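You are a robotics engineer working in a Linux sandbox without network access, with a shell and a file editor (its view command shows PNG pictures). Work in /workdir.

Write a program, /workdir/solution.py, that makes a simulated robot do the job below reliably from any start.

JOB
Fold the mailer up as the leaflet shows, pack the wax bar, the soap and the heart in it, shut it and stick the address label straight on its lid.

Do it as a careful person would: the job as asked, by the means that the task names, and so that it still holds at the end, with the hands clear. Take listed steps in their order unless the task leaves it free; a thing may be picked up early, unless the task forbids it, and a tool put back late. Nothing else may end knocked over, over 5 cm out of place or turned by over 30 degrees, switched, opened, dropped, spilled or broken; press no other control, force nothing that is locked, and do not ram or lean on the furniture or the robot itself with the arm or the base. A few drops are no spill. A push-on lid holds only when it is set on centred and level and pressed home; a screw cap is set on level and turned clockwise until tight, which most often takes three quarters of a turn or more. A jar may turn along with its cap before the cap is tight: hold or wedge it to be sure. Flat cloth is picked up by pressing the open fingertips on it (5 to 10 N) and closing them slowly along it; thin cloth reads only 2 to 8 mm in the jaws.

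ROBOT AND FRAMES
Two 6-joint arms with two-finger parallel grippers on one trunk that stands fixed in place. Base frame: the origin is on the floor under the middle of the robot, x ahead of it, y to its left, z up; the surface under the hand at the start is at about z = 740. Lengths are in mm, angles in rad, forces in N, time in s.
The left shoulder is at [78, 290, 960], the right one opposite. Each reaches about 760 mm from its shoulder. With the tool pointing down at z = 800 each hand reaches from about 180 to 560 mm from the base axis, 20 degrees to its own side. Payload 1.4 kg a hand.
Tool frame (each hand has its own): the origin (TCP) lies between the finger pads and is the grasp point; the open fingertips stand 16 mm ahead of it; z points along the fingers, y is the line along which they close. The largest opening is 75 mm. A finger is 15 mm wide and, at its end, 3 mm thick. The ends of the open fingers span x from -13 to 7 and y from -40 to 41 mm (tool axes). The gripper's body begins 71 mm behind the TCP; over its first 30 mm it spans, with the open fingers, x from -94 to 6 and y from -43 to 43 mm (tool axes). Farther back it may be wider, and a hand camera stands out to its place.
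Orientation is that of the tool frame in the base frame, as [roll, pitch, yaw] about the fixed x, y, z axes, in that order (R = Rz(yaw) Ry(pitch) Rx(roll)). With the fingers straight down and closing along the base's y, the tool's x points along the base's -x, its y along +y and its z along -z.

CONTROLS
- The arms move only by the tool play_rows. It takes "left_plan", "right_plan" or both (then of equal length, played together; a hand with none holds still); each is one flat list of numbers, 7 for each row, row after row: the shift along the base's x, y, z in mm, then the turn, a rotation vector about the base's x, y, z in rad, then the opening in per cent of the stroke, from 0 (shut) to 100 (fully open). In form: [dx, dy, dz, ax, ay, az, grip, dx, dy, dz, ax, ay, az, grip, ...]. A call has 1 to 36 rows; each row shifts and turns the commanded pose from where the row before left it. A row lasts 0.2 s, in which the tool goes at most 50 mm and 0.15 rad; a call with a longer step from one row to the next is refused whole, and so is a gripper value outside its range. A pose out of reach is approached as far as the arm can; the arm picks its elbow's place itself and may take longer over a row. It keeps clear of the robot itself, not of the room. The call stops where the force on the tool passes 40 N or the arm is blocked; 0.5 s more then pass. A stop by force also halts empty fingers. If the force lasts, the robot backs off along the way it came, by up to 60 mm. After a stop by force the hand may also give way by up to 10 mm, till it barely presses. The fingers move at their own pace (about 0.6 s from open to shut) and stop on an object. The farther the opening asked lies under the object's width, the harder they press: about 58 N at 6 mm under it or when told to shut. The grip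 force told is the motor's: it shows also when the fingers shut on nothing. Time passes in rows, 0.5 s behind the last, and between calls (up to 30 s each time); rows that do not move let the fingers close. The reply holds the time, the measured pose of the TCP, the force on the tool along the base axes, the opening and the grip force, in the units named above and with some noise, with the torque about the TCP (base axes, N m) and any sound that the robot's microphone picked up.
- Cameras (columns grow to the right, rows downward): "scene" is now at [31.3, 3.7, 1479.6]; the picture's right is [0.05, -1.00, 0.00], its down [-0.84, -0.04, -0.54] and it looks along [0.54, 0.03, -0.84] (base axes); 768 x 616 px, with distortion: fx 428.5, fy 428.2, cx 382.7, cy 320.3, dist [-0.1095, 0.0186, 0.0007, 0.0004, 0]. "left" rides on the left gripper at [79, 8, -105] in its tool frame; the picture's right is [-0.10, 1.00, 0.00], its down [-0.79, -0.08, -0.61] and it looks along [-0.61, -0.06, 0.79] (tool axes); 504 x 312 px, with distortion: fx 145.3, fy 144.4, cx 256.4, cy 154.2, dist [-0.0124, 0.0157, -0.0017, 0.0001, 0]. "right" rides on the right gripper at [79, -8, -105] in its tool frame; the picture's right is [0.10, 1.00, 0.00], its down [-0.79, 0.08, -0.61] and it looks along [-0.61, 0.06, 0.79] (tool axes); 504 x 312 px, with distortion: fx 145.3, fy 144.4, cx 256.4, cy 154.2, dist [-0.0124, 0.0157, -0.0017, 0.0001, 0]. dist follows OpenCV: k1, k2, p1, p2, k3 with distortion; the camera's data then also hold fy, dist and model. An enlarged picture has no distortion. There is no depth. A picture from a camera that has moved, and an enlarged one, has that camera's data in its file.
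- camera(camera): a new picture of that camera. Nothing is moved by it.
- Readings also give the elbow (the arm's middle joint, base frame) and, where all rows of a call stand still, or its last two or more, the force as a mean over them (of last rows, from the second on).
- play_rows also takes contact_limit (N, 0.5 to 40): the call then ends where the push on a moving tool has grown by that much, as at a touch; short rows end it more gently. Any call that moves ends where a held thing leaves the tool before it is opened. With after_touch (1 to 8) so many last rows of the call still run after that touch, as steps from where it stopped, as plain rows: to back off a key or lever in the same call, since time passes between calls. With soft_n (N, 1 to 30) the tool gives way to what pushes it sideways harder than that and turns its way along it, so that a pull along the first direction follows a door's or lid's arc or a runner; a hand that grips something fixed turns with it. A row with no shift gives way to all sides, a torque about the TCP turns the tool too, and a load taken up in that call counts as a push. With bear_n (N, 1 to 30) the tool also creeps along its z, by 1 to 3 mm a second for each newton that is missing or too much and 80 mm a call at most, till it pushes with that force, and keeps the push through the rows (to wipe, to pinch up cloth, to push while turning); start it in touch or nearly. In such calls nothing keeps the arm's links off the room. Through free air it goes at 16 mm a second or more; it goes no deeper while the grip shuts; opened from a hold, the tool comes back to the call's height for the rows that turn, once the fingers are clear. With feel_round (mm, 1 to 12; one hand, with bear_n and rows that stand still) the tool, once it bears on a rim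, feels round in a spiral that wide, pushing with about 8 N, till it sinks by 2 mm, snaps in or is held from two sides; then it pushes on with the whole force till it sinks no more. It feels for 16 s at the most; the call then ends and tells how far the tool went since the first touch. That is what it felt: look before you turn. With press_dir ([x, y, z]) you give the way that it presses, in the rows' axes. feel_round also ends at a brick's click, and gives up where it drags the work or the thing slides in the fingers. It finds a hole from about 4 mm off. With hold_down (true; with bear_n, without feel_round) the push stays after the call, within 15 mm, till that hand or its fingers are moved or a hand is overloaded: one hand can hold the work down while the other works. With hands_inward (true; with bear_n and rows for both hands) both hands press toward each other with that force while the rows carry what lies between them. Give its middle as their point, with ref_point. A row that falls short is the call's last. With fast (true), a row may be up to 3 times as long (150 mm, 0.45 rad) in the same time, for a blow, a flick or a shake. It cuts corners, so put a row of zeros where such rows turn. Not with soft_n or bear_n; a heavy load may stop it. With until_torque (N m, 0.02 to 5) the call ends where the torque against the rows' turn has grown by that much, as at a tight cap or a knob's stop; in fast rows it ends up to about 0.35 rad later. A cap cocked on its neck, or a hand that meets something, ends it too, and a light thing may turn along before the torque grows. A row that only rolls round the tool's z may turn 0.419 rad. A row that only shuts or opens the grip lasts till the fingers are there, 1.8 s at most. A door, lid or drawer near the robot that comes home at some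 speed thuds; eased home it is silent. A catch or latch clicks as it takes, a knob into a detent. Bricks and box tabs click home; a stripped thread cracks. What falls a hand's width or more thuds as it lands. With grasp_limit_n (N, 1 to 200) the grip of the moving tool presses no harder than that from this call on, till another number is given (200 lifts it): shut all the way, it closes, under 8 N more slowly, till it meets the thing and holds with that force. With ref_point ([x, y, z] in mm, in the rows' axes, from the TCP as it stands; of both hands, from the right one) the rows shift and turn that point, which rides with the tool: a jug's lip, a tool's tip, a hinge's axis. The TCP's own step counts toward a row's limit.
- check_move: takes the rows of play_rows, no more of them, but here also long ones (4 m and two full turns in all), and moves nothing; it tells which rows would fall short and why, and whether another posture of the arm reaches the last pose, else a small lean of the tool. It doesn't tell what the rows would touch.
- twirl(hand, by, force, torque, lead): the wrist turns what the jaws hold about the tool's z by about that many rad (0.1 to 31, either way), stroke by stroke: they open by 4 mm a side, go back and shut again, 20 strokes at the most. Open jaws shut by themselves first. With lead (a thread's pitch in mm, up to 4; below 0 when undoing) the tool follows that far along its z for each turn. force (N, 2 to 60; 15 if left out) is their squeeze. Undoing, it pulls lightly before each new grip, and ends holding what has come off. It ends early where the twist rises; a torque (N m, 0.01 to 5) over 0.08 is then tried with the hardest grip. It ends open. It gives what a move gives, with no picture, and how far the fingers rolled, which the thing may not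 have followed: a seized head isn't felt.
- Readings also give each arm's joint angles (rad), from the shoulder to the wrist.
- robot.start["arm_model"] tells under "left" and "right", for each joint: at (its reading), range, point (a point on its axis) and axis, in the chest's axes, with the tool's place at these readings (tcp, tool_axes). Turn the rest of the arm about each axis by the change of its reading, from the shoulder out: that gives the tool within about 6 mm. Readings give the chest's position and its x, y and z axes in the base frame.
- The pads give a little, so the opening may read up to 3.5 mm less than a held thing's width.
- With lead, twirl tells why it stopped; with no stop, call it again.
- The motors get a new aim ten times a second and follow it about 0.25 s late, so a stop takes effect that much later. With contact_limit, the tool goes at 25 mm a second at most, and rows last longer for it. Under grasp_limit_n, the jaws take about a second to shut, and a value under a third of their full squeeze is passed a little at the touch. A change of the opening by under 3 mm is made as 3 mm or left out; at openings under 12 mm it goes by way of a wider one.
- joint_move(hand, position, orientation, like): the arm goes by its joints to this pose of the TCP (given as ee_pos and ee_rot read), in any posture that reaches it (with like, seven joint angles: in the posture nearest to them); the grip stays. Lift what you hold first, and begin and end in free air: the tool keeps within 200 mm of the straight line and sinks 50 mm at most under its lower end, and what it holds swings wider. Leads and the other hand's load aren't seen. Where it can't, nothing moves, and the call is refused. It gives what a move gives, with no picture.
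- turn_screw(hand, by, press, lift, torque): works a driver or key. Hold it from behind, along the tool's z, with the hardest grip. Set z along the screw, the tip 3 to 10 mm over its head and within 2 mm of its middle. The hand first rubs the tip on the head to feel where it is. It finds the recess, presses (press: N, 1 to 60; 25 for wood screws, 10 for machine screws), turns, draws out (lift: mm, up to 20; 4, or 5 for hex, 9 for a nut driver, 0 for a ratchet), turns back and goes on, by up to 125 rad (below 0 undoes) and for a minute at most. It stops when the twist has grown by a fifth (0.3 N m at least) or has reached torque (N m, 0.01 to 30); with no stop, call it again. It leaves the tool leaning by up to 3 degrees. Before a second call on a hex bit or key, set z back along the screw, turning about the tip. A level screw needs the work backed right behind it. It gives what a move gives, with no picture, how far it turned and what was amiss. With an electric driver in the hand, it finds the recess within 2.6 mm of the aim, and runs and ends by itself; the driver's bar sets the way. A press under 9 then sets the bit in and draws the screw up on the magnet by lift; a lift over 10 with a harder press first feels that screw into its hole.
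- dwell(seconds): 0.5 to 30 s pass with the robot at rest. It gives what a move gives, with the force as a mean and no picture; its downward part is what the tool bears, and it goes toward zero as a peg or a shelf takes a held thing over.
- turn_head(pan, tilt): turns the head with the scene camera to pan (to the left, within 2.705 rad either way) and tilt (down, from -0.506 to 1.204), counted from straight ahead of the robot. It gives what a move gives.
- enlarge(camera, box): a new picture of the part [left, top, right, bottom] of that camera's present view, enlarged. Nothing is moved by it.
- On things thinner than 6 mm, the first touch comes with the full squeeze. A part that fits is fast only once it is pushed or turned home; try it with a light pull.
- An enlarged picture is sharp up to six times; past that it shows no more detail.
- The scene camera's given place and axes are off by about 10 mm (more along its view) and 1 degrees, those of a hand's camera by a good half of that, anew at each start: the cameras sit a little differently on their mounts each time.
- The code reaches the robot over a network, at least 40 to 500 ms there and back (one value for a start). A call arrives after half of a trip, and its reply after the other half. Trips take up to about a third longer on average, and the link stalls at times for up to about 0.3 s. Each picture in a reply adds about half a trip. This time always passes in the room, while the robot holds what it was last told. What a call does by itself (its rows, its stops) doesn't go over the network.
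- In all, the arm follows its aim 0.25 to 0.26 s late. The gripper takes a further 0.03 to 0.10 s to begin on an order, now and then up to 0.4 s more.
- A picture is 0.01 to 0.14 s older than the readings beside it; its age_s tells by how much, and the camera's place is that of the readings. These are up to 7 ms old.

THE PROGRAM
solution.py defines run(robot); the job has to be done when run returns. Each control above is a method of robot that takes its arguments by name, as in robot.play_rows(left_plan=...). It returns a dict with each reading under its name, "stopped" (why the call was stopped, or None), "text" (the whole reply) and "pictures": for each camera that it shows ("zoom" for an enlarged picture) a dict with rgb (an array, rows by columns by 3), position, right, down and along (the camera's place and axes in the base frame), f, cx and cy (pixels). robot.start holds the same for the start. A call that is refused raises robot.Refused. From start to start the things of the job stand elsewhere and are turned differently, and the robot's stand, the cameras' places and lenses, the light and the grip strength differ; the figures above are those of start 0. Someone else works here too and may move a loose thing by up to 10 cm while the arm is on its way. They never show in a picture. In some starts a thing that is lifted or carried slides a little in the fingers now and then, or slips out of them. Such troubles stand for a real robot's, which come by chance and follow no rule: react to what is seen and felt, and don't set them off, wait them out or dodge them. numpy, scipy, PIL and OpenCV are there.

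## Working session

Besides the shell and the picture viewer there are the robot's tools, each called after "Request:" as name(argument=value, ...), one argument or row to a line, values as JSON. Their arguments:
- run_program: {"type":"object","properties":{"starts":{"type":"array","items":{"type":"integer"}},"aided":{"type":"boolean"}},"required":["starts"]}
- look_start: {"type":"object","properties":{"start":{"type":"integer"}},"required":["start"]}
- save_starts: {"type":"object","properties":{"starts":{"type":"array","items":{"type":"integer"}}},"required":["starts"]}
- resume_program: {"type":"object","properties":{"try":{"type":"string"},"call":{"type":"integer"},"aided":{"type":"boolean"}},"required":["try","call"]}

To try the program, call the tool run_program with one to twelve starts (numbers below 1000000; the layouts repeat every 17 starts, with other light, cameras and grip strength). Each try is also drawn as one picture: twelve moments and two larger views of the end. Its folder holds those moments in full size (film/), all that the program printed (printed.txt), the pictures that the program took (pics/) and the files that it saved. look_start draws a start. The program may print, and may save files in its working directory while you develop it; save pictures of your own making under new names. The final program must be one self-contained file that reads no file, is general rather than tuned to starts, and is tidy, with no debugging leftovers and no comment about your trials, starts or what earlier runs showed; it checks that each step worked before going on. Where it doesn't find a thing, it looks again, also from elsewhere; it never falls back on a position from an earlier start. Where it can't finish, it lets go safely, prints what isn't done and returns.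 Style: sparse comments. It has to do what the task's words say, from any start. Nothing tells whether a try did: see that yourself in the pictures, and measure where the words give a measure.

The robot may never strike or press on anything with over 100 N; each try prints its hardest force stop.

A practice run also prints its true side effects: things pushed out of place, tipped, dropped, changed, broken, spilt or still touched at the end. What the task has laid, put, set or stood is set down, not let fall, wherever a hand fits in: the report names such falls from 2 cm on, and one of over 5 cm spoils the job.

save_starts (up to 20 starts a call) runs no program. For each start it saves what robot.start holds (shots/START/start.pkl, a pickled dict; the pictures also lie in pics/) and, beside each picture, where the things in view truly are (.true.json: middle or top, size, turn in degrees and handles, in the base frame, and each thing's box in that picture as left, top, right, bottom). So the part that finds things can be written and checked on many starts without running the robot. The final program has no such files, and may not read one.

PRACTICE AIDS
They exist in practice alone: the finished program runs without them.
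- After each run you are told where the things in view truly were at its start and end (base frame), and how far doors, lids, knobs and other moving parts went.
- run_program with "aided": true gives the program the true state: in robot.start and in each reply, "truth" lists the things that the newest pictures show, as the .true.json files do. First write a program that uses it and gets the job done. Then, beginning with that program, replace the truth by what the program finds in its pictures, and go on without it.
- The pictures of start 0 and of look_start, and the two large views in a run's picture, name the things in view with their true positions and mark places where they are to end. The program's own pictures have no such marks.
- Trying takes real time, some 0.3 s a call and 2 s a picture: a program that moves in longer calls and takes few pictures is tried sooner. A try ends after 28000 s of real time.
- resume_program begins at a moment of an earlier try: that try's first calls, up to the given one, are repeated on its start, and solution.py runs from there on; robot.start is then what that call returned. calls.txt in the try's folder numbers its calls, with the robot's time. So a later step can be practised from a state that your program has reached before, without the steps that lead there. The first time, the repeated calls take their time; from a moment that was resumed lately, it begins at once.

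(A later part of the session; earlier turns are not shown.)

```bash
cd /workdir && wc -l src/*.py && ls runs | tail -30
```

```text
  169 src/bench.py
   10 src/blank.py
   47 src/calib.py
  213 src/fold.py
  250 src/goods.py
  102 src/kin.py
  163 src/label.py
  232 src/main.py
  141 src/model.py
  266 src/rig.py
   92 src/shut.py
  124 src/slide.py
  146 src/track.py
  161 src/vis0.py
 2116 total
083_start22
083_start23
083_start26
083_start51
083_start56
083_start57
084_start56
084_start57
084_start61
084_start63
084_start64
084_start65
084_start66
084_start67
084_start68
084_start69
084_start70
084_start71
085_start57
085_start66
085_start72
085_start73
085_start74
085_start75
085_start76
085_start77
085_start78
085_start79
085_start80
085_start81
```

```bash
cd /workdir && cat src/shut.py
```

```text
def fold_tuck(b):
    rig, hand, a = b.rig, b.worker, b.mailer.angle
    flat = inv(b.mailer.bent({"back": 90, "lid": 0, "tuck": 0}).poses()["tuck"]) @ b.way((50, 59, 211), (50, 0, 0)).t

    def at(tuck, lid=0.0):
        return b.mailer.bent({"tuck": tuck, "lid": a["lid"] + lid}).poses()["tuck"] @ flat

    b.go(hand, Way(backed(at(a["tuck"]), 30, 15), 40))
    rig.move({hand: at(a["tuck"])}, 12)
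    rig.grip(hand, 0, grasp_limit_n=25); Q(b, 'pinch', (0, 40, 190))
    rig.move({hand: [at(tuck, -tuck / 12) for tuck in np.linspace(a["tuck"], 93, 8)]}, 10)
    rig.ask("dwell", seconds=3); Q(b, 'over', (0, 40, 190)); S(b, 'over', (0, 20, 130))
    rig.move({hand: [at(75, -3), at(50)]}, 12); Q(b, 'back', (0, 40, 190))
    b.leave(hand, 35, 15, gap=40)
    a["tuck"] = 45


def twist_wing(b):
    """Breaks the wing's crease in a pinch: a push on the flat wing would bend the lid instead."""
    rig, hand, now = b.rig, b.worker, b.mailer.angle[b.name("wing")]
    flat = b.push("wing", {"wing": 0}, (124, 192, CARD / 2), (57, -b.mailer.angle["lid"], 0)).t

    def at(angle):
        return about(b.mailer.crease(b.name("wing")), angle) @ flat

    b.go(hand, Way(backed(at(now), 40), 44))
    rig.move({hand: at(now)}, 12)
    rig.grip(hand, 0, grasp_limit_n=25); Q(b, 'pinch', (87 * b.side, 30, 130))
    rig.move({hand: [at(a) for a in np.linspace(now, 78, 6)] + [Way()] * 3}, 10); Q(b, 'twist', (87 * b.side, 30, 130))
    rig.move({hand: [at(55), at(38), Way(gap=30), Way(), backed(at(38), 40)]}, 12); Q(b, 'free', (87 * b.side, 30, 130))
    b.mailer.angle[b.name("wing")] = 35


def fold_wing(b, most=158):
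    rig, hand = b.rig, b.worker

    def at(angle, force=0.0):
        return b.push("wing", {"wing": angle}, (133, 180, -2), (57, curve(angle, {-25: 8, 0: 12, 30: 10, 120: -20, 155: -38}), 0), force)

    if b.mailer.angle[b.name("wing")] < 30:
        twist_wing(b)
    now = b.mailer.angle[b.name("wing")]
    b.go(hand, Way(backed(at(now - 30).t, 35), 0))
    rig.move({hand: [at(now - 30), at(now, 0.7)]}, 12)
    b.fold(hand, [at(a, curve(a, {45: 1.5, 75: 2.6, 100: 1.9})) for a in (*range(50, most - 7, 15), most) if a > now]); S(b, 'wing', (0, 20, 130))
    rig.move({hand: [at(a) for a in (most - 12, 120, 95)] + [backed(at(80).t, 30, 10)]}, 14); Q(b, 'rest', (87 * b.side, 30, 130))
    b.mailer.angle[b.name("wing")] = 90


def lead_lid(b):
    """Wedges the corner of lid and tuck between the fingers and leads it down until the tuck is behind the front wall."""
    rig, hand = b.rig, b.worker

    def corner(lid, tuck, across=0.0, along=0.0, gap=None):
        """The front finger on the tuck, pushing across and along the lid, and the rear one on the lid or a gap away."""
        def tips(angle):
            return [b.on(part, (10, 236.9 + d, 0), {"lid": lid, "tuck": angle})[0] for part, d in (("lid", -26), ("tuck", 42))]

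        rear, front = tips(max(tuck, 112))
        span, normal = rear - front, b.on("lid", Z, {"lid": lid})[1]
        gap = gap or np.linalg.norm(span)
        way = b.way(tips(tuck)[1] + gap / 2 * unit(span), (33, 0, 0), across * normal + along * np.cross(X, normal), gap)
        way.t = pose(way.t[:3, 3], turn(b.mailer.place[:3, 0], math.degrees(math.atan2(span[2], span[1]))) @ way.t[:3, :3])
        return way

    lid = b.mailer.angle["lid"]
    b.approach(hand, Way(backed(corner(lid, 22, gap=66).t, 10, 10), 66))
    rig.move({hand: [corner(lid, 35, gap=66), corner(lid + 1, 60, 0.5, 1.5, 66), corner(lid + 3, 85, 0, 3, 64), corner(lid + 4, 106, 0, 4, 58)]}, 8); V(b, 'pushed', False)
    rig.move({hand: [corner(lid + 4, 112, 0, 4)] * 3 + [corner(lid + 4, 121, 0, 3)] * 5}, grasp_limit_n=25); V(b, 'wedged', False)
    rig.move({hand: [corner(a, 121, 2.2, curve(a, {20: 3.0, 60: 1.5})) for a in np.linspace(lid + 4, 68, 7)[1:]]}, 6); V(b, 'led', False)


def press_lid(b):
    """Presses the lid home with the rear finger while the front one swings over the front wall. Tells whether it went down."""
    rig, hand = b.rig, b.worker

    def pressing(lid, force, gap=62):
        return b.push("lid", {"lid": lid, "tuck": 100}, (10, 205, 0), (22, -25, 0), force, gap=gap, off=(0, -gap / 2, 0))

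    if b.parked(hand):
        b.approach(hand, pressing(45, 0))
    else:
        rig.move({hand: pressing(70, 2.5, 42)}, 6); V(b, 'swung', False)
    rig.move({hand: [pressing(a, f) for a, f in ((71, 2.5), (72, 2.5), (80, 3.5), (90, 4))]}, 6); V(b, 'down', False)
    for f in (8, 14):
        rig.move({hand: Way(force=-f * Z)}); Q(b, 'f', (0, -50, 60))
    rig.ask("dwell", seconds=3)
    height = rig.tip(hand)[2] - TABLE
    b.leave(hand); Q(b, 'off', (0, -50, 60))
    return height < 60
```

```bash
cd /workdir && cat src/main.py src/bench.py
```

```text
def survey(rig):
    """Finds the table and the blank, and fits the cameras and the arms to it."""
    rig.travel({h: Way(PARK[h], 0) for h in HANDS})
    rig.look_at(vec(450, 0, TABLE))
    for _ in range(3):
        blank = find_flat_blank([rig.scene_view()], OUTLINE)[0]
        view = rig.close_up(apply(blank, (0, 60, 0)), 340)
        if locate_camera(view, blank, OUTLINE, (30, 20, 12, 8, 5, 3, 3)) is None:
            continue
        rig.scene_fix = inv(view.given) @ view.pose
        if all(calibrate_arm(rig, h, blank) for h in HANDS) and lies_at(see_flat(rig), blank, 3):
            break
    else:
        raise Failed("the flat mailer is not to be made out")
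    shift = -np.append(np.mean([arm.x[6:8] for arm in rig.arm.values()], 0), 0)
    for hand, arm in rig.arm.items():
        arm.x[6:9] += shift
        rig.way[hand] = Way(shifted(rig.way[hand].t, shift), 0)
    rig.scene.pose = shifted(rig.scene.pose, shift)
    rig.scene_fix = inv(rig.scene.given) @ rig.scene.pose
    edge = find_table_edge(rig.scene); log('survey', edge, find_left_edge(rig.scene, edge), shift, brief(Mailer(blank)))
    return Bench(rig, Mailer(shifted(blank, shift)), edge, find_left_edge(rig.scene, edge))


TRIES = 4
PACKING = level(417, 45, -60)
FRONT, BACK, LID = ("front", 70, 100), ("back", 55, 100), ("lid", -12, 14)


def back_wall(b):
    if b.mailer.angle["back"] < 10:
        b.mailer = slide_flat(b.rig, see_flat(b.rig), level(max(390, b.edge + 140), -10, 0), b.edge)
    raise_back(b, 156 + 3 * b.tries)
    b.park()
    angle = b.look(("back", 0, 90), ("left back ear+right back ear", -24, 2))
    expect(angle["back"] > 83.5 - 0.5 * b.tries, "the back wall doesn't stay up")


def front_wall(b):
    raise_front(b)
    b.park()
    expect(b.look(("front", 0, 120), BACK)["front"] > 68, "the front wall doesn't stay up")


def hold_at(b, place, x, press=8, lean=-40):
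    if b.parked(b.holder):
        hold_front(b, x, lean)
    move_to(b, place, press)


def move_to(b, place, press=8):
    b.carry(b.holder, place)
    b.rig.move({b.holder: Way(force=-press * Z)})


def release(b):
    b.leave(b.holder, 30, 40, gap=36)
    b.park(b.holder)


def ears(b, hand, place):
    b.turn_to(hand)
    hold_at(b, place, -58)
    b.look(FRONT, BACK)
    fold_ears(b)
    b.park(hand)
    release(b)
    angle = b.look(FRONT, BACK, ("front ear", 0, 140), ("back ear", -20, 140))
    expect(min(angle[b.name("front ear")], angle[b.name("back ear")]) > 82, "an ear doesn't stay in")


def side_wall(b, hand, raised_at, rolled_at):
    b.turn_to(hand)
    outer, rolled = b.name("outer"), ("outer+top+inner", 40, 90)
    if b.mailer.angle[outer] < 30:
        hold_at(b, raised_at, -20)
        if b.look(FRONT, BACK)["back"] < 84:
            stand_back(b)
        raise_side(b)
        b.park(hand)
        move_to(b, rolled_at, 10)
        b.mailer = b.mailer.bent({b.name("top"): 49, b.name("inner"): 4})
        expect(b.look(("outer", 0, 90), BACK)[outer] > 30, "the outer wall doesn't stay up")
    else:
        hold_at(b, rolled_at, -20, 10)
        b.look(FRONT, BACK)
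    for _ in range(3):
        b.rig.clicked &= b.mailer.angle[outer] > 75
        if b.mailer.angle["back"] < 84:
            stand_back(b)
        roll_side(b)
        b.park(hand)
        b.mailer = b.mailer.bent({b.name("front ear"): 90, b.name("back ear"): 90})
        if b.look(rolled, BACK)[outer] > 75:
            break
    release(b)
    expect(b.look(FRONT)[outer] > 75, "the inner wall doesn't stay rolled in")
    seat_side(b)
    b.park(hand)
    expect(b.look(rolled, FRONT, BACK)[outer] > 84 and b.rig.clicked, "the tabs haven't clicked home")


def tuck(b):
    b.turn_to(R)
    hold_at(b, level(435, 95, -90), -45, 10, -46)
    b.look(("lid", -10, 10))
    fold_tuck(b)
    b.park(R)
    expect(b.look(LID, ("tuck", 0, 56))["tuck"] > 25, "the tuck doesn't stay folded")
    b.mailer = b.mailer.bent({"tuck": 48})


def wing(b, hand, place):
    b.turn_to(hand)
    hold_at(b, place, -45, 10, -46)
    b.look(LID)
    fold_wing(b, 158 + 5 * b.tries)
    b.park(hand)
    if hand == L:
        b.carry(b.holder, PACKING)
    release(b)
    expect(b.look(LID, ("wing", 0, 110))[b.name("wing")] > 82, "the wing doesn't stay folded")


def bring_back(b):
    b.turn_to(L)
    if not lies_at(b.mailer, PACKING, 28):
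        hold_at(b, PACKING, -45, 8, -46)
        release(b)
        b.look()


def pack(b):
    """Sets the wax bar and the soap down side by side, parts them and sets the heart between them, or else on them."""
    parted = drawn = 0
    for _ in range(12):
        inside = packed(b)
        left = [n for n in GOODS if n not in inside]
        astray = [x for n, x in inside.items() if abs(x) + GRASPS[n][0][3] / 2 > 80]
        if not left and (not astray or drawn == 2):
            return
        bring_back(b)
        if not left:
            draw_in(b, astray[0])
            drawn += 1
        elif left[0] != "heart":
            pack_good(b, left[0], {"wax bar": -35, "soap": 33}[left[0]], see_goods(b, left))
        else:
            low, high = inside["wax bar"] + 20.5, inside["soap"] - 23.5
            if high - low < 52 and parted < 2:
                make_room(b, (low + high) / 2, 47 + 6 * parted)
                parted += 1
            else:
                pack_good(b, "heart", (low + high) / 2, see_goods(b, left), THICK if high - low < 48 else 7)
        b.look()
    raise Failed("the goods don't stay in the mailer")


def shut(b):
    b.turn_to(L)
    if b.mailer.angle["lid"] < 15:
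        bring_back(b)
    if b.mailer.angle["lid"] < 60:
        lead_lid(b)
    down = press_lid(b)
    b.go(L, b.way((110, 0, 190), (45, 0, 0), gap=62))
    from_side = b.rig.hand_view(L, [130, 30, 380, 185])
    hidden = arm_mask(from_side, shapes_now(b.rig))
    b.park()
    b.mailer = b.mailer.bent({"lid": 90.5, "tuck": 89})
    b.look()
    lid = scan_crease(from_side, hidden, b.mailer, ["lid"], (0, 90), ["tuck"]).angle["lid"]; log('lid', lid); keep(overlay(from_side, b.mailer, hidden))
    if lid < 75 or not down:
        b.mailer = b.mailer.bent({"lid": lid, "tuck": curve(lid, {55: 62, 70: 95})})
        raise Failed("the lid doesn't stay shut")


def label(b):
    stick_label(b, take_label(b))


STEPS = (("moving the goods aside", clear_goods),
         ("raising the back wall", back_wall),
         ("raising the front wall", front_wall),
         ("folding the right ears", ears, R, level(400, 45, -90)),
         ("folding the left ears", ears, L, level(385, 0, -90)),
         ("rolling the left wall", side_wall, L, level(400, 0, -90), level(400, 0, -90)),
         ("rolling the right wall", side_wall, R, level(400, 150, -90), level(400, 60, -90)),
         ("folding the tuck", tuck),
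         ("folding the right wing", wing, R, level(390, 50, -90)),
         ("folding the left wing", wing, L, level(380, -45, -90)),
         ("packing the goods", pack),
         ("shutting the lid", shut),
         ("sticking the label on", label),
         ("checking the label", check_label))


def let_go(b):
    rig = b.rig
    if rig.way[L].gap == 0 and rig.width(L) > 35 and b.mailer.angle["left wing"] > 60:
        set_down(b, shifted(rig.way[L].t, (TABLE + 8 - rig.tip(L)[2]) * Z), rig.width(L))
    for hand in (b.worker, b.holder):
        if not b.parked(hand):
            b.leave(hand, 30, 40, gap=min(rig.width(hand) + 20, 75))
            b.park(hand)


def carry_out(b, step, *arguments):
    """Does a step. Where it fails, the hands let go, and it is begun again from what is seen then."""
    for b.tries in range(TRIES):
        try:
            if b.tries:
                b.look()
            return step(b, *arguments)
        except (Failed, b.rig.robot.Refused) as failure:
            print("Trouble:", failure); log('RETRY', failure)
            let_go(b)
    raise Failed("it failed again and again")


def run(robot):
    todo = list(STEPS)
    try:
        b = survey(Rig(robot))
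        while todo:
            carry_out(b, *todo[0][1:])
            todo.pop(0)
        print("The mailer is folded, packed, shut and labelled.")
    except (Failed, robot.Refused) as failure:
        print(f"Stopped, as {failure}. Not done:", ", ".join(name for name, *_ in todo))


def backed(t, back, up=0.0):
    return shifted(t @ pose((0, 0, -back)), up * Z)


def about(crease, angle):
    return crease @ pose((0, 0, 0), turn(Y, -angle)) @ inv(crease)


def lies_at(mailer, place, within):
    return np.linalg.norm(mailer.place[:3, 3] - place[:3, 3]) < within and abs(wrap(yaw_of(mailer.place) - yaw_of(place))) < within / 2


def curve(x, table):
    values = np.array(list(table.values()), float)
    return np.apply_along_axis(lambda column: np.interp(x, list(table), column), 0, values)


class Bench:
    """The mailer as last seen, and the hands' ways told in its coordinates. With side -1, left and right are swapped."""

    def __init__(self, rig, mailer, edge, left_edge):
        self.rig, self.mailer, self.edge, self.left_edge, self.tries = rig, mailer, edge, left_edge, 0
        self.turn_to(R)

    def turn_to(self, hand):
        self.worker, self.holder, self.side = hand, OTHER[hand], -SIDE[hand]

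    def way(self, p, lean, force=(0, 0, 0), gap=0.0, off=(0, 0, 0)):
        s, place = self.side, self.mailer.place
        t = hand_pose(vec(s, 1, 1) * p, s * lean[0], lean[1], 90 + s * (lean[2] - 90))
        return Way(place @ t @ pose(-vec(1, s, 1) * off), gap, place[:3, :3] @ (vec(s, 1, 1) * force))

    def name(self, part):
        return part if part in PANELS else self.worker + " " + part

    def on(self, part, p, angles=None):
        """The point p of the flat blank, and the part's inward normal, with the creases at these angles."""
        flip = vec(self.side, 1, 1)
        t = Mailer(np.eye(4), self.mailer.angle | {self.name(n): a for n, a in (angles or {}).items()}).poses()[self.name(part)]
        return flip * apply(t, flip * p), flip * t[:3, 2]

    def push(self, part, angles, p, lean, force=0.0, **more):
        """The fingertips at the point p of a part as it stands at these angles, pushing it on."""
        point, normal = self.on(part, p, angles)
        return self.way(point, lean, force * normal, **more)

    def fold(self, hand, ways, hold=4.0):
        """Pushes along the ways, adding force across the tool where the fingertips are pushed aside, and holds the last."""
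        rig, extra = self.rig, np.zeros(3)
        for way in ways:
            rig.move({hand: Way(way.t, way.gap, way.force + extra)}, 6)
            miss, axis = way.t[:3, 3] - rig.tip(hand), way.t[:3, 2]
            extra = 0.75 * extra + 0.06 * (miss - axis * (miss @ axis))
            extra *= min(1.0, 2.5 / np.linalg.norm(extra))
            if DEEP: rig.close_up(rig.tip(hand), 80); show(rig, 'fold ' + angles(rig.robot)[0], self.mailer.place, [hand])
        if hold:
            rig.ask("dwell", seconds=hold)

    def standing(self):
        """Points on what stands up of the mailer."""
        dots = self.mailer.dots()[::2]
        return np.concatenate([dots[dots[:, 2] > TABLE + 8], [self.mailer.place[:3, 3]]])

    def bring(self, hand, way, load=0):
        """Takes the hand, with a load of that radius, through free air to the way, round the mailer, the other arm and what stands about."""
        rig, arm = self.rig, self.rig.arm[hand]
        other = Shape(rig.arm[OTHER[hand]], rig.at(OTHER[hand]), rig.width(OTHER[hand]))
        dots, gap = self.standing(), max(way.gap, rig.way[hand].gap, rig.width(hand))

        def room(q):
            shape = Shape(arm, arm.tip(q), gap)
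            balls = shape.balls()
            low = balls[:, 2] - balls[:, 3] - TABLE
            stands = np.minimum(np.maximum(balls[:, 1] - balls[:, 3] + 260, low - 80), self.edge + 500 - balls[:, 0] - balls[:, 3])
            near = min(shape.distance(dots).min(), np.linalg.norm(dots - shape.t[:3, 3], axis=1).min() - load)
            return vec(near, shape.apart(other) - 10, shape.off_trunk(), low.min() - 15, stands.min())

        start, end = (np.clip(arm.joints(t)[0], Q_MIN + 0.02, Q_MAX - 0.02) for t in (rig.way[hand].t, way.t))
        near = [np.minimum(room(q), 22) - 2 for q in (start, end)]
        dice, best = np.random.RandomState(0), (-1e9, None)
        for i in range(80):
            bend = dice.randn(2, 6) * 0.35 + dice.randn(6) * 0.5 + (0, -0.9, -0.6, 0.9, 0, 0)
            vias = start + (end - start) * np.sort(dice.rand(2, 1), 0) + bend * min(i * 0.03, 0.6)
            path = [start, *np.clip(vias, Q_MIN + (0.1, 0.1, 0.5, 0.1, 0.3, 0.1), Q_MAX - (0.1, 0.1, 0.1, 0.15, 0.3, 0.1)), end] if i else [start, end]
            worst = 0.0
            for q in (a + (b - a) * s for a, b in zip(path, path[1:]) for s in np.linspace(1, 0, int(np.abs(b - a).max() * 10) + 2)[:-1]):
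                wanted = np.minimum(np.minimum(*[n + 25 * np.abs(q - e).max() for n, e in zip(near, (start, end))]), 20)
                worst = min(worst, (room(q) - wanted).min())
                if worst <= best[0]:
                    break
            best = max(best, (worst, path), key=lambda b: b[0])
            if worst == 0:
                break
        if i: log('go', hand, i, best[0])
        return rig.travel({hand: [Way(arm.tip(q), way.gap) for q in best[1][1:-1]] + [way]}, holding=load > 0)

    def go(self, hand, way):
        self.bring(hand, way)
        expect(not self.rig.reply["stopped"] and np.linalg.norm(self.rig.tip(hand) - way.t[:3, 3]) < 25, "an arm was held up on its way")

    def parked(self, hand):
        return np.linalg.norm(self.rig.tip(hand) - PARK[hand][:3, 3]) < 40

    def unmoved(self):
        """Tells whether the mailer still lies where it did."""
        before = self.mailer
        self.look()
        if not lies_at(self.mailer, before.place, 12):
            return False
        self.mailer = before
        return True

    def approach(self, hand, way):
        self.go(hand, way)
        expect(not self.parked(OTHER[hand]) or self.unmoved(), "the mailer has been moved")

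    def press(self, hand, p, lean, force, gap=0.0):
        """Holds the mailer down at p with the shut fingers."""
        down = self.way(p, lean, gap=gap)
        self.approach(hand, Way(backed(down.t, 20, 60), gap))
        self.rig.move({hand: backed(down.t, 6, 10)})
        self.rig.move({hand: [down, Way(force=-force * Z)]}, 8)

    def leave(self, hand, back=20, up=60, gap=None):
        rig = self.rig
        here = rig.at(hand)
        rig.way[hand] = Way(here, rig.way[hand].gap, rig.force(hand))
        rig.move({hand: [here, Way(gap=gap), backed(here, 12), backed(here, back), backed(here, back, up)]}, 25)

    def park(self, *hands):
        for hand in (hands or HANDS) * 3:
            if not self.parked(hand):
                self.bring(hand, Way(PARK[hand], 0))
                self.rig.catch_up(hand)

    def look(self, *creases, radius=260):
        """Finds the mailer's place and the angles of the given creases, each within its range, anew."""
        rig = self.rig
        view = rig.close_up(apply(self.mailer.place, (0, 30, 60)), radius)
        hidden = arm_mask(view, shapes_now(rig))

        groups = [[self.name(n) for n in c[0].split("+")] for c in creases]

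        def fit(mailer):
            mailer = fit_mailer([(view, hidden)], mailer, [], (14, 8))[0]
            for i, (_, *angles) in enumerate(creases):
                mailer = scan_crease(view, hidden, mailer, groups[i], angles, sum(groups[i + 1:], []))
            return fit_mailer([(view, hidden)], mailer, sum(groups, []))

        best = fit(self.mailer)
        if best[1] < 0.7:
            best = max(best, fit(search_mailer(view, hidden, self.mailer)), key=lambda b: b[1])
        log('look', best[1], brief(best[0]), *angles(rig.robot)); keep(overlay(view, best[0], hidden))
        if best[1] > 0.25:
            self.mailer = best[0]
        else:
            expect(radius < 400, "the mailer is not to be made out")
            self.look(*creases, radius=420)
        return self.mailer.angle

    def carry(self, hand, place, tilt=np.eye(4)):
        """Slides the mailer, held in the hand, to another place and tilts it there. Gives the hand's pose without the tilt."""
        rig, start = self.rig, self.mailer.place
        held = inv(start) @ rig.way[hand].t
        rig.move({hand: [blend(start, place, s) @ held for s in np.linspace(0, 1, 5)] + [place @ tilt @ held]}, 12)
        self.mailer = Mailer(place, self.mailer.angle)
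        return place @ held
```

```bash
cd /workdir && cat src/goods.py; cat dev/m.sh; cat dev/shadow.py
```

```text
HEART = vec(*[(25.5 * math.sin(t) ** 3, 4 + 1.59 * np.dot((13, -5, -2, -1), np.cos(t * np.arange(1, 5)))) for t in np.linspace(0, 2 * math.pi, 32)])
GOODS = {"wax bar": flat_outline(vec((45, -20.5), (45, 20.5))), "soap": flat_outline(vec((34, -23.5), (34, 23.5))), "heart": HEART}
# Where the jaws take each thing: their middle in its frame, the bearing across them, and the width between them.
GRASPS = {"wax bar": [(0, 0, 0, 41)], "soap": [(0, 0, 0, 47)], "heart": [(0, 9, 90, 51), (-6.5, 3.3, 46, 45), (6.5, 3.3, -46, 45)]}
THICK = 16.0


def rim_of(name, place):
    return apply(place, np.pad(GOODS[name], ((0, 0), (0, 1))))


def colours(view):
    """Masks of each thing's colour, of its paper band and of the bare table, told apart by how they differ from the table."""
    r, g, b = np.log(np.moveaxis(cv2.GaussianBlur(view.rgb, (3, 3), 0), -1, 0) + 8.0)
    u, v = (d - np.median(d[view.wood] if view.wood.any() else d) for d in (r - g, b - g))
    own = {"wax bar": (v > 0.5) & (v + 2 * u > 0.45) & (u < 0.2), "soap": (u < -0.04) & (u > -0.35) & (v < -0.13), "heart": u > 0.4}
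    return own, (v > 0.2) & (np.abs(u + 0.2) < 0.2), (np.abs(u) < 0.1) & (np.abs(v) < 0.13) | view.teal


def find_left_edge(view, edge):
    grid = np.moveaxis(np.mgrid[edge + 40:640:4, 380:600:2, TABLE:TABLE + 1], 0, -1)[:, :, 0]
    return 380 + 2 * (view.sample(colours(view)[2], view.project(grid)).mean(0) > 0.25).sum()


def find_good(view, hidden, name, near, reach, edge):
    """The thing's place within reach of the point near on the level where it lies, or None."""
    own, paper, bare = colours(view)
    vote = np.where(own[name], 1.0, np.where(bare | np.any(list(own.values()), 0), -1.0, 0.3 * paper)) * (1 - hidden)
    cell, k = 1.5, 46

    def ground(image, middle, n):
        grid = middle + cell * np.moveaxis(np.mgrid[-n:n + 1, -n:n + 1, :1], 0, -1)[:, :, 0]
        return grid, view.sample(image, view.project(grid))

    grid, seen = ground(own[name] * (1 - hidden), near + THICK / 2 * Z, int(reach / cell))
    seen = cv2.GaussianBlur(np.float32(seen * (grid[..., 0] > edge)), (0, 0), 15, borderType=cv2.BORDER_CONSTANT)
    middle = grid[np.unravel_index(seen.argmax(), seen.shape)]
    grid, seen = ground(vote, middle, k + 30)
    ray = middle - view.pose[:3, 3]
    best = (0, None)
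    for yaw in range(0, 360 if name == "heart" else 180, 3):
        shape = np.zeros((2 * k + 1,) * 2, np.uint8)
        for z in np.linspace(-0.45, 0.45, 4) * THICK:
            outline = GOODS[name] @ turn(Z, yaw)[:2, :2].T + z * ray[:2] / ray[2]
            cv2.fillPoly(shape, [np.int32((outline / cell + k)[:, ::-1] * 16)], 1, shift=4)
        score = cv2.matchTemplate(seen, np.float32(shape), cv2.TM_CCORR)
        i, j = np.unravel_index(score.argmax(), score.shape)
        best = max(best, (score[i, j], level(*grid[i + k, j + k, :2], yaw, near[2])), key=lambda b: b[0])
    share = best[0] * cell ** 2 / cv2.contourArea(np.float32(GOODS[name]))
    log('good', name, share, best[1] is not None and (best[1][:2, 3], round(yaw_of(best[1]))))
    return best[1] if share > 0.42 else None


def see_goods(b, names):
    """Finds the things on the table, where need be with the left hand's camera."""
    rig, middle = b.rig, vec(b.edge + 250, 290, TABLE)
    view = rig.close_up(middle, 380)
    hidden = arm_mask(view, shapes_now(rig)); keep(view.rgb)
    found = {n: find_good(view, hidden, n, middle, 310, b.edge - 30) for n in names}
    for x, y, spin in ((400, 300, 180), (380, 120, 200), (300, 420, 160), (390, -20, 130)):
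        missing = [n for n in names if found[n] is None]
        if missing:
            b.go(L, Way(hand_pose((x, y, TABLE + 230), -10, 0, spin), 75))
            view = rig.hand_view(L)
            hidden = arm_mask(view, shapes_now(rig))
            found |= {n: find_good(view, hidden, n, vec(x + 60, y, TABLE), 260, b.edge - 30) for n in missing}
    for n in names:
        if found[n] is None:
            raise Failed(f"the {n} is not to be seen")
    return found


def grasp_pose(grip, lean, tilt=0):
    """The hand at a level frame whose y runs from jaw to jaw, leaning toward its camera."""
    return grip @ hand_pose((-lean / 11, 0, 6 + abs(tilt) / 3), lean, tilt, 0)


def leeway(b, t):
    shapes, dots = [Shape(b.rig.arm[L], shifted(t, up * Z), 70) for up in (0, 50)], b.standing()[::3]
    return min(min(100 * s.room - 12, s.off_trunk() - 12, s.off_table() - 5, s.distance(dots).min()) for s in shapes)


def grasps(b, name, place, others, leans):
    """The ways in which the left hand can take the thing, the best first: its grip in the thing's frame, width, lean and tilt."""
    ways = []
    for (x, y, bearing, width), flip, lean, tilt in itertools.product(GRASPS[name], (0, 180), leans, (0, -8, 8)):
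        grip = level(x, y, bearing + flip, 0)
        room = leeway(b, grasp_pose(place @ grip, lean, tilt))
        jaws = apply(place @ grip, [(0, s * (width / 2 + 12), 0) for s in (1, -1)])
        free = min([np.linalg.norm(rim_of(n, p)[:, None] - jaws, axis=-1).min() for n, p in others.items()] + [20])
        if room > 0:
            ways.append((min(room, 12) + free - abs(tilt) - abs(lean - 15) / 5, (grip, width, lean, tilt)))
    return [way for _, way in sorted(ways, key=lambda w: -w[0])]


def holds(rig, width):
    return abs(rig.width(L) - width) < 7


def pick(b, name, place, grip, width, lean, tilt):
    """Takes the thing and lifts it a little. Gives the pose of the hand where it took it, or None."""
    rig, gap = b.rig, min(width + 24, 72)
    b.go(L, Way(backed(grasp_pose(place @ grip, lean, tilt), 25, 35), gap))
    view = rig.hand_view(L, [130, 50, 380, 205]); keep(view.rgb)
    seen = find_good(view, arm_mask(view, shapes_now(rig)[:1]), name, place[:3, 3], 50, b.edge - 30)
    if seen is None:
        return None
    if name != "heart" and seen[:3, 0] @ place[:3, 0] < 0:
        seen = seen @ level(0, 0, 180, 0)
    if np.linalg.norm(seen[:3, 3] - place[:3, 3]) > 25 or abs(wrap(yaw_of(seen) - yaw_of(place))) > 20:
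        return None
    low = grasp_pose(seen @ grip, lean, tilt)
    rig.move({L: [shifted(low, 25 * Z), low]}, 10)
    rig.settle(L, low[:3, 3], 1.5, tries=2)
    rig.grip(L, 0, grasp_limit_n=GRIP)
    if holds(rig, width) and rig.move({L: shifted(low, 38 * Z)}, 10, holding=True) and holds(rig, width):
        return low
    log('pick failed', rig.width(L))
    if rig.width(L) > 25:
        rig.move({L: shifted(low, 2 * Z)}, 10)
    b.leave(L, 15, 50, gap)
    return None


def set_down(b, t, width):
    rig = b.rig
    rig.move({L: [shifted(t, 6 * Z), shifted(t, -0.5 * Z)]}, 6)
    rig.move({L: [Way(gap=width + 5)] * 3})


def put_on_table(b, t, width):
    if holds(b.rig, width):
        b.bring(L, Way(shifted(t, 40 * Z), 0), 50)
    if b.rig.width(L) > 30:
        set_down(b, t, width)
        b.leave(L, 15, 50, width + 16)


def draw_near(b, place):
    """Draws a thing that can't be grasped where it lies toward the free part of the table, with a finger on its top."""
    top = place[:3, 3] + THICK * Z
    toward = unit(vec(400, 380, top[2]) - top)
    start, end = finger_pose(L, top), finger_pose(L, top + 90 * toward)
    b.go(L, Way(shifted(start, 45 * Z), 0))
    b.rig.move({L: [start, Way(force=-5 * Z), Way(end, 0, 2 * toward - 5 * Z)]}, 10)
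    b.leave(L)


def in_the_way(name, place):
    """Tells whether the thing lies where the blank is turned or where the hand gets under its lid."""
    x, y, _ = rim_of(name, place).T
    return (y < np.where((x > 315) & (x < 490), 398, 298)).any()


def park_good(b, name, found):
    """Puts the thing down where the folding leaves it alone and the hand can take it again for packing."""
    place, others = found[name], {n: p for n, p in found.items() if n != name}
    spots = [vec(x, min(b.left_edge - 36, 458) - y, TABLE) for x, y in ((560, 0), (565, 92), (470, 0), (370, 0), (270, 0), (635, 48), (232, 92))]
    spots = [p for p in spots if p[0] > b.edge + 45 and all(np.linalg.norm(p - o[:3, 3]) > 88 for o in others.values())]
    for way, spot, swing in itertools.product(grasps(b, name, place, others, (-25, -10, 5, 15, 25, 35, 45)), spots, (0, -20, 20, -40, 40, -80, 80)):
        goal = level(*spot[:2], math.degrees(math.atan2(300 - spot[1], 60 - spot[0])) + swing)
        there = grasp_pose(goal, *way[2:])
        if not in_the_way(name, shifted(goal @ inv(way[0]), -5 * Y)) and min(leeway(b, there), leeway(b, grasp_pose(goal, PACK_LEAN))) > 4:
            log('park', name, way[1:], spot, swing)
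            if pick(b, name, place, *way) is not None:
                put_on_table(b, there, way[1])
            break
    else:
        draw_near(b, place)
    b.park(L)


def clear_goods(b):
    for _ in range(6):
        found = see_goods(b, GOODS)
        left = [n for n, p in found.items() if in_the_way(n, p)]
        if not left:
            return b.park(L)
        park_good(b, max(left, key=lambda n: found[n][1, 3]), found)
    raise Failed("the goods can't be moved out of the way")


PACK_LEAN = 36


def packed(b):
    """The things whose colour shows on the mailer's floor, with how far to the right they lie."""
    view = b.rig.close_up(apply(b.mailer.place, (0, 0, 20)), 330); keep(view.rgb)
    own, grid = colours(view)[0], np.mgrid[-86:87:2, -56:57:2, 14:15].reshape(3, -1).T
    uv = view.project(apply(b.mailer.place, grid))
    seen = {n: grid[view.sample(own[n], uv) > 0.5] for n in GOODS}
    log('packed', {n: (len(p), p.mean(0)[:2] if len(p) else 0) for n, p in seen.items()})
    return {n: p[:, 0].mean() for n, p in seen.items() if len(p) > 70}


def in_mailer(b, x, up=0.0, back=0.0, y=4):
    return backed(grasp_pose(b.mailer.place @ level(x, y, -90, CARD + up), PACK_LEAN, -np.clip(x, -35, 35) / 6), back)


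def way_in(b, x):
    """Low round the lid and in from the front."""
    return [in_mailer(b, -250, 52, y=50), in_mailer(b, -150, 15, 95), in_mailer(b, x / 2, 15, 95), in_mailer(b, x, 54, 14), in_mailer(b, x, 24)]


def pack_good(b, name, x, found, up=0.0):
    rig, others = b.rig, {n: p for n, p in found.items() if n != name}
    ways = [way for way in grasps(b, name, found[name], others, (PACK_LEAN,)) if way[3] == 0]
    if not ways:
        return park_good(b, name, found)
    width, taken, path = ways[0][1], pick(b, name, found[name], *ways[0]), way_in(b, x)
    if taken is None:
        return b.park(L)
    if b.bring(L, Way(path[0], 0), 50) and b.unmoved() and rig.move({L: path[1:]}, 18, holding=True):
        set_down(b, in_mailer(b, x, up), width); S(b, name, rad=150)
        rig.move({L: path[-1]}, 10)
        rig.move({L: path[-2::-1]}, 28)
    else:
        put_on_table(b, taken, width)
    b.park(L)


def make_room(b, x, gap):
    """Parts two packed things with the backs of the jaws. The hand errs the way that it did when it set them down."""
    rig, path, middle = b.rig, way_in(b, x), np.clip(-5.5 - x, -8, 3)
    b.approach(L, Way(path[0], 0))
    rig.move({L: path[1:]}, 28)
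    rig.move({L: in_mailer(b, x, -1)}, 6); Q(b, 'between', (0, 0, 10))
    rig.move({L: [Way(in_mailer(b, x + (middle - x) * min(2 * s, 1), -1), gap * s) for s in np.linspace(0.1, 1, 10)] + [Way()] * 3}); S(b, 'spread', rad=150)
    rig.move({L: [Way(gap=gap - 12), in_mailer(b, middle, 24)]}, 10)
    rig.move({L: way_in(b, 0)[-2::-1]}, 28)
    b.park(L)


def draw_in(b, x):
    """Draws a packed thing out of the way of the lid's wing, with a finger on its top."""
    rig, side = b.rig, np.sign(x)
    path, inward = way_in(b, side * min(abs(x) - 12, 47)), -side * b.mailer.place[:3, 0]
    top = shifted(path[-1], -13 * Z)
    b.approach(L, Way(path[0], 0))
    rig.move({L: path[1:]}, 28)
    rig.move({L: [top, Way(force=-4 * Z)]}, 4); Q(b, 'top', (0, 0, 10))
    start = rig.tip(L)
    for drag in np.arange(0.7, 5, 0.7):
        if (rig.tip(L) - start) @ inward < 7:
            rig.move({L: Way(shifted(top, 8 * inward), 0, drag * inward - 4 * Z)}, 4); Q(b, 'drawn', (0, 0, 10))
    b.leave(L, 14, 10)
    rig.move({L: way_in(b, 35 * side)[-2::-1]}, 20)
    b.park(L)
#!/bin/bash
# compact logs of the last n runs (or given dirs); optional grep pattern in $G
cd /workdir; if [[ $1 =~ ^[0-9]{1,2}$ ]]; then ds=$(ls -d runs/* | tail -$1); else ds=$(ls -d runs/$1*); fi
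for d in $ds; do echo "## $d"; sed -E "s/ [LR]?(front|back|frontE|backE|outer|top|inner)=(89|90)(\.[0-9])?\b//g; s/'//g; s/np.float64//g; s/array//g; s/  +/ /g" $d/log.txt | grep -E "${G:-.}" | cut -c1-${W:-170}; done
def snap(rig,p,rad=200,tag=''): pass
def hsnap(rig,h,box=None): pass
def Q(b,tag,p=None,hands=None): show(b.rig,tag,b.mailer.place,hands or [b.worker])
def V(b,tag,pic=True): Q(b,tag)
def LS(b,place,tag,hand=True): show(b.rig,tag,place,[R])
def run(robot): drive(robot)
```

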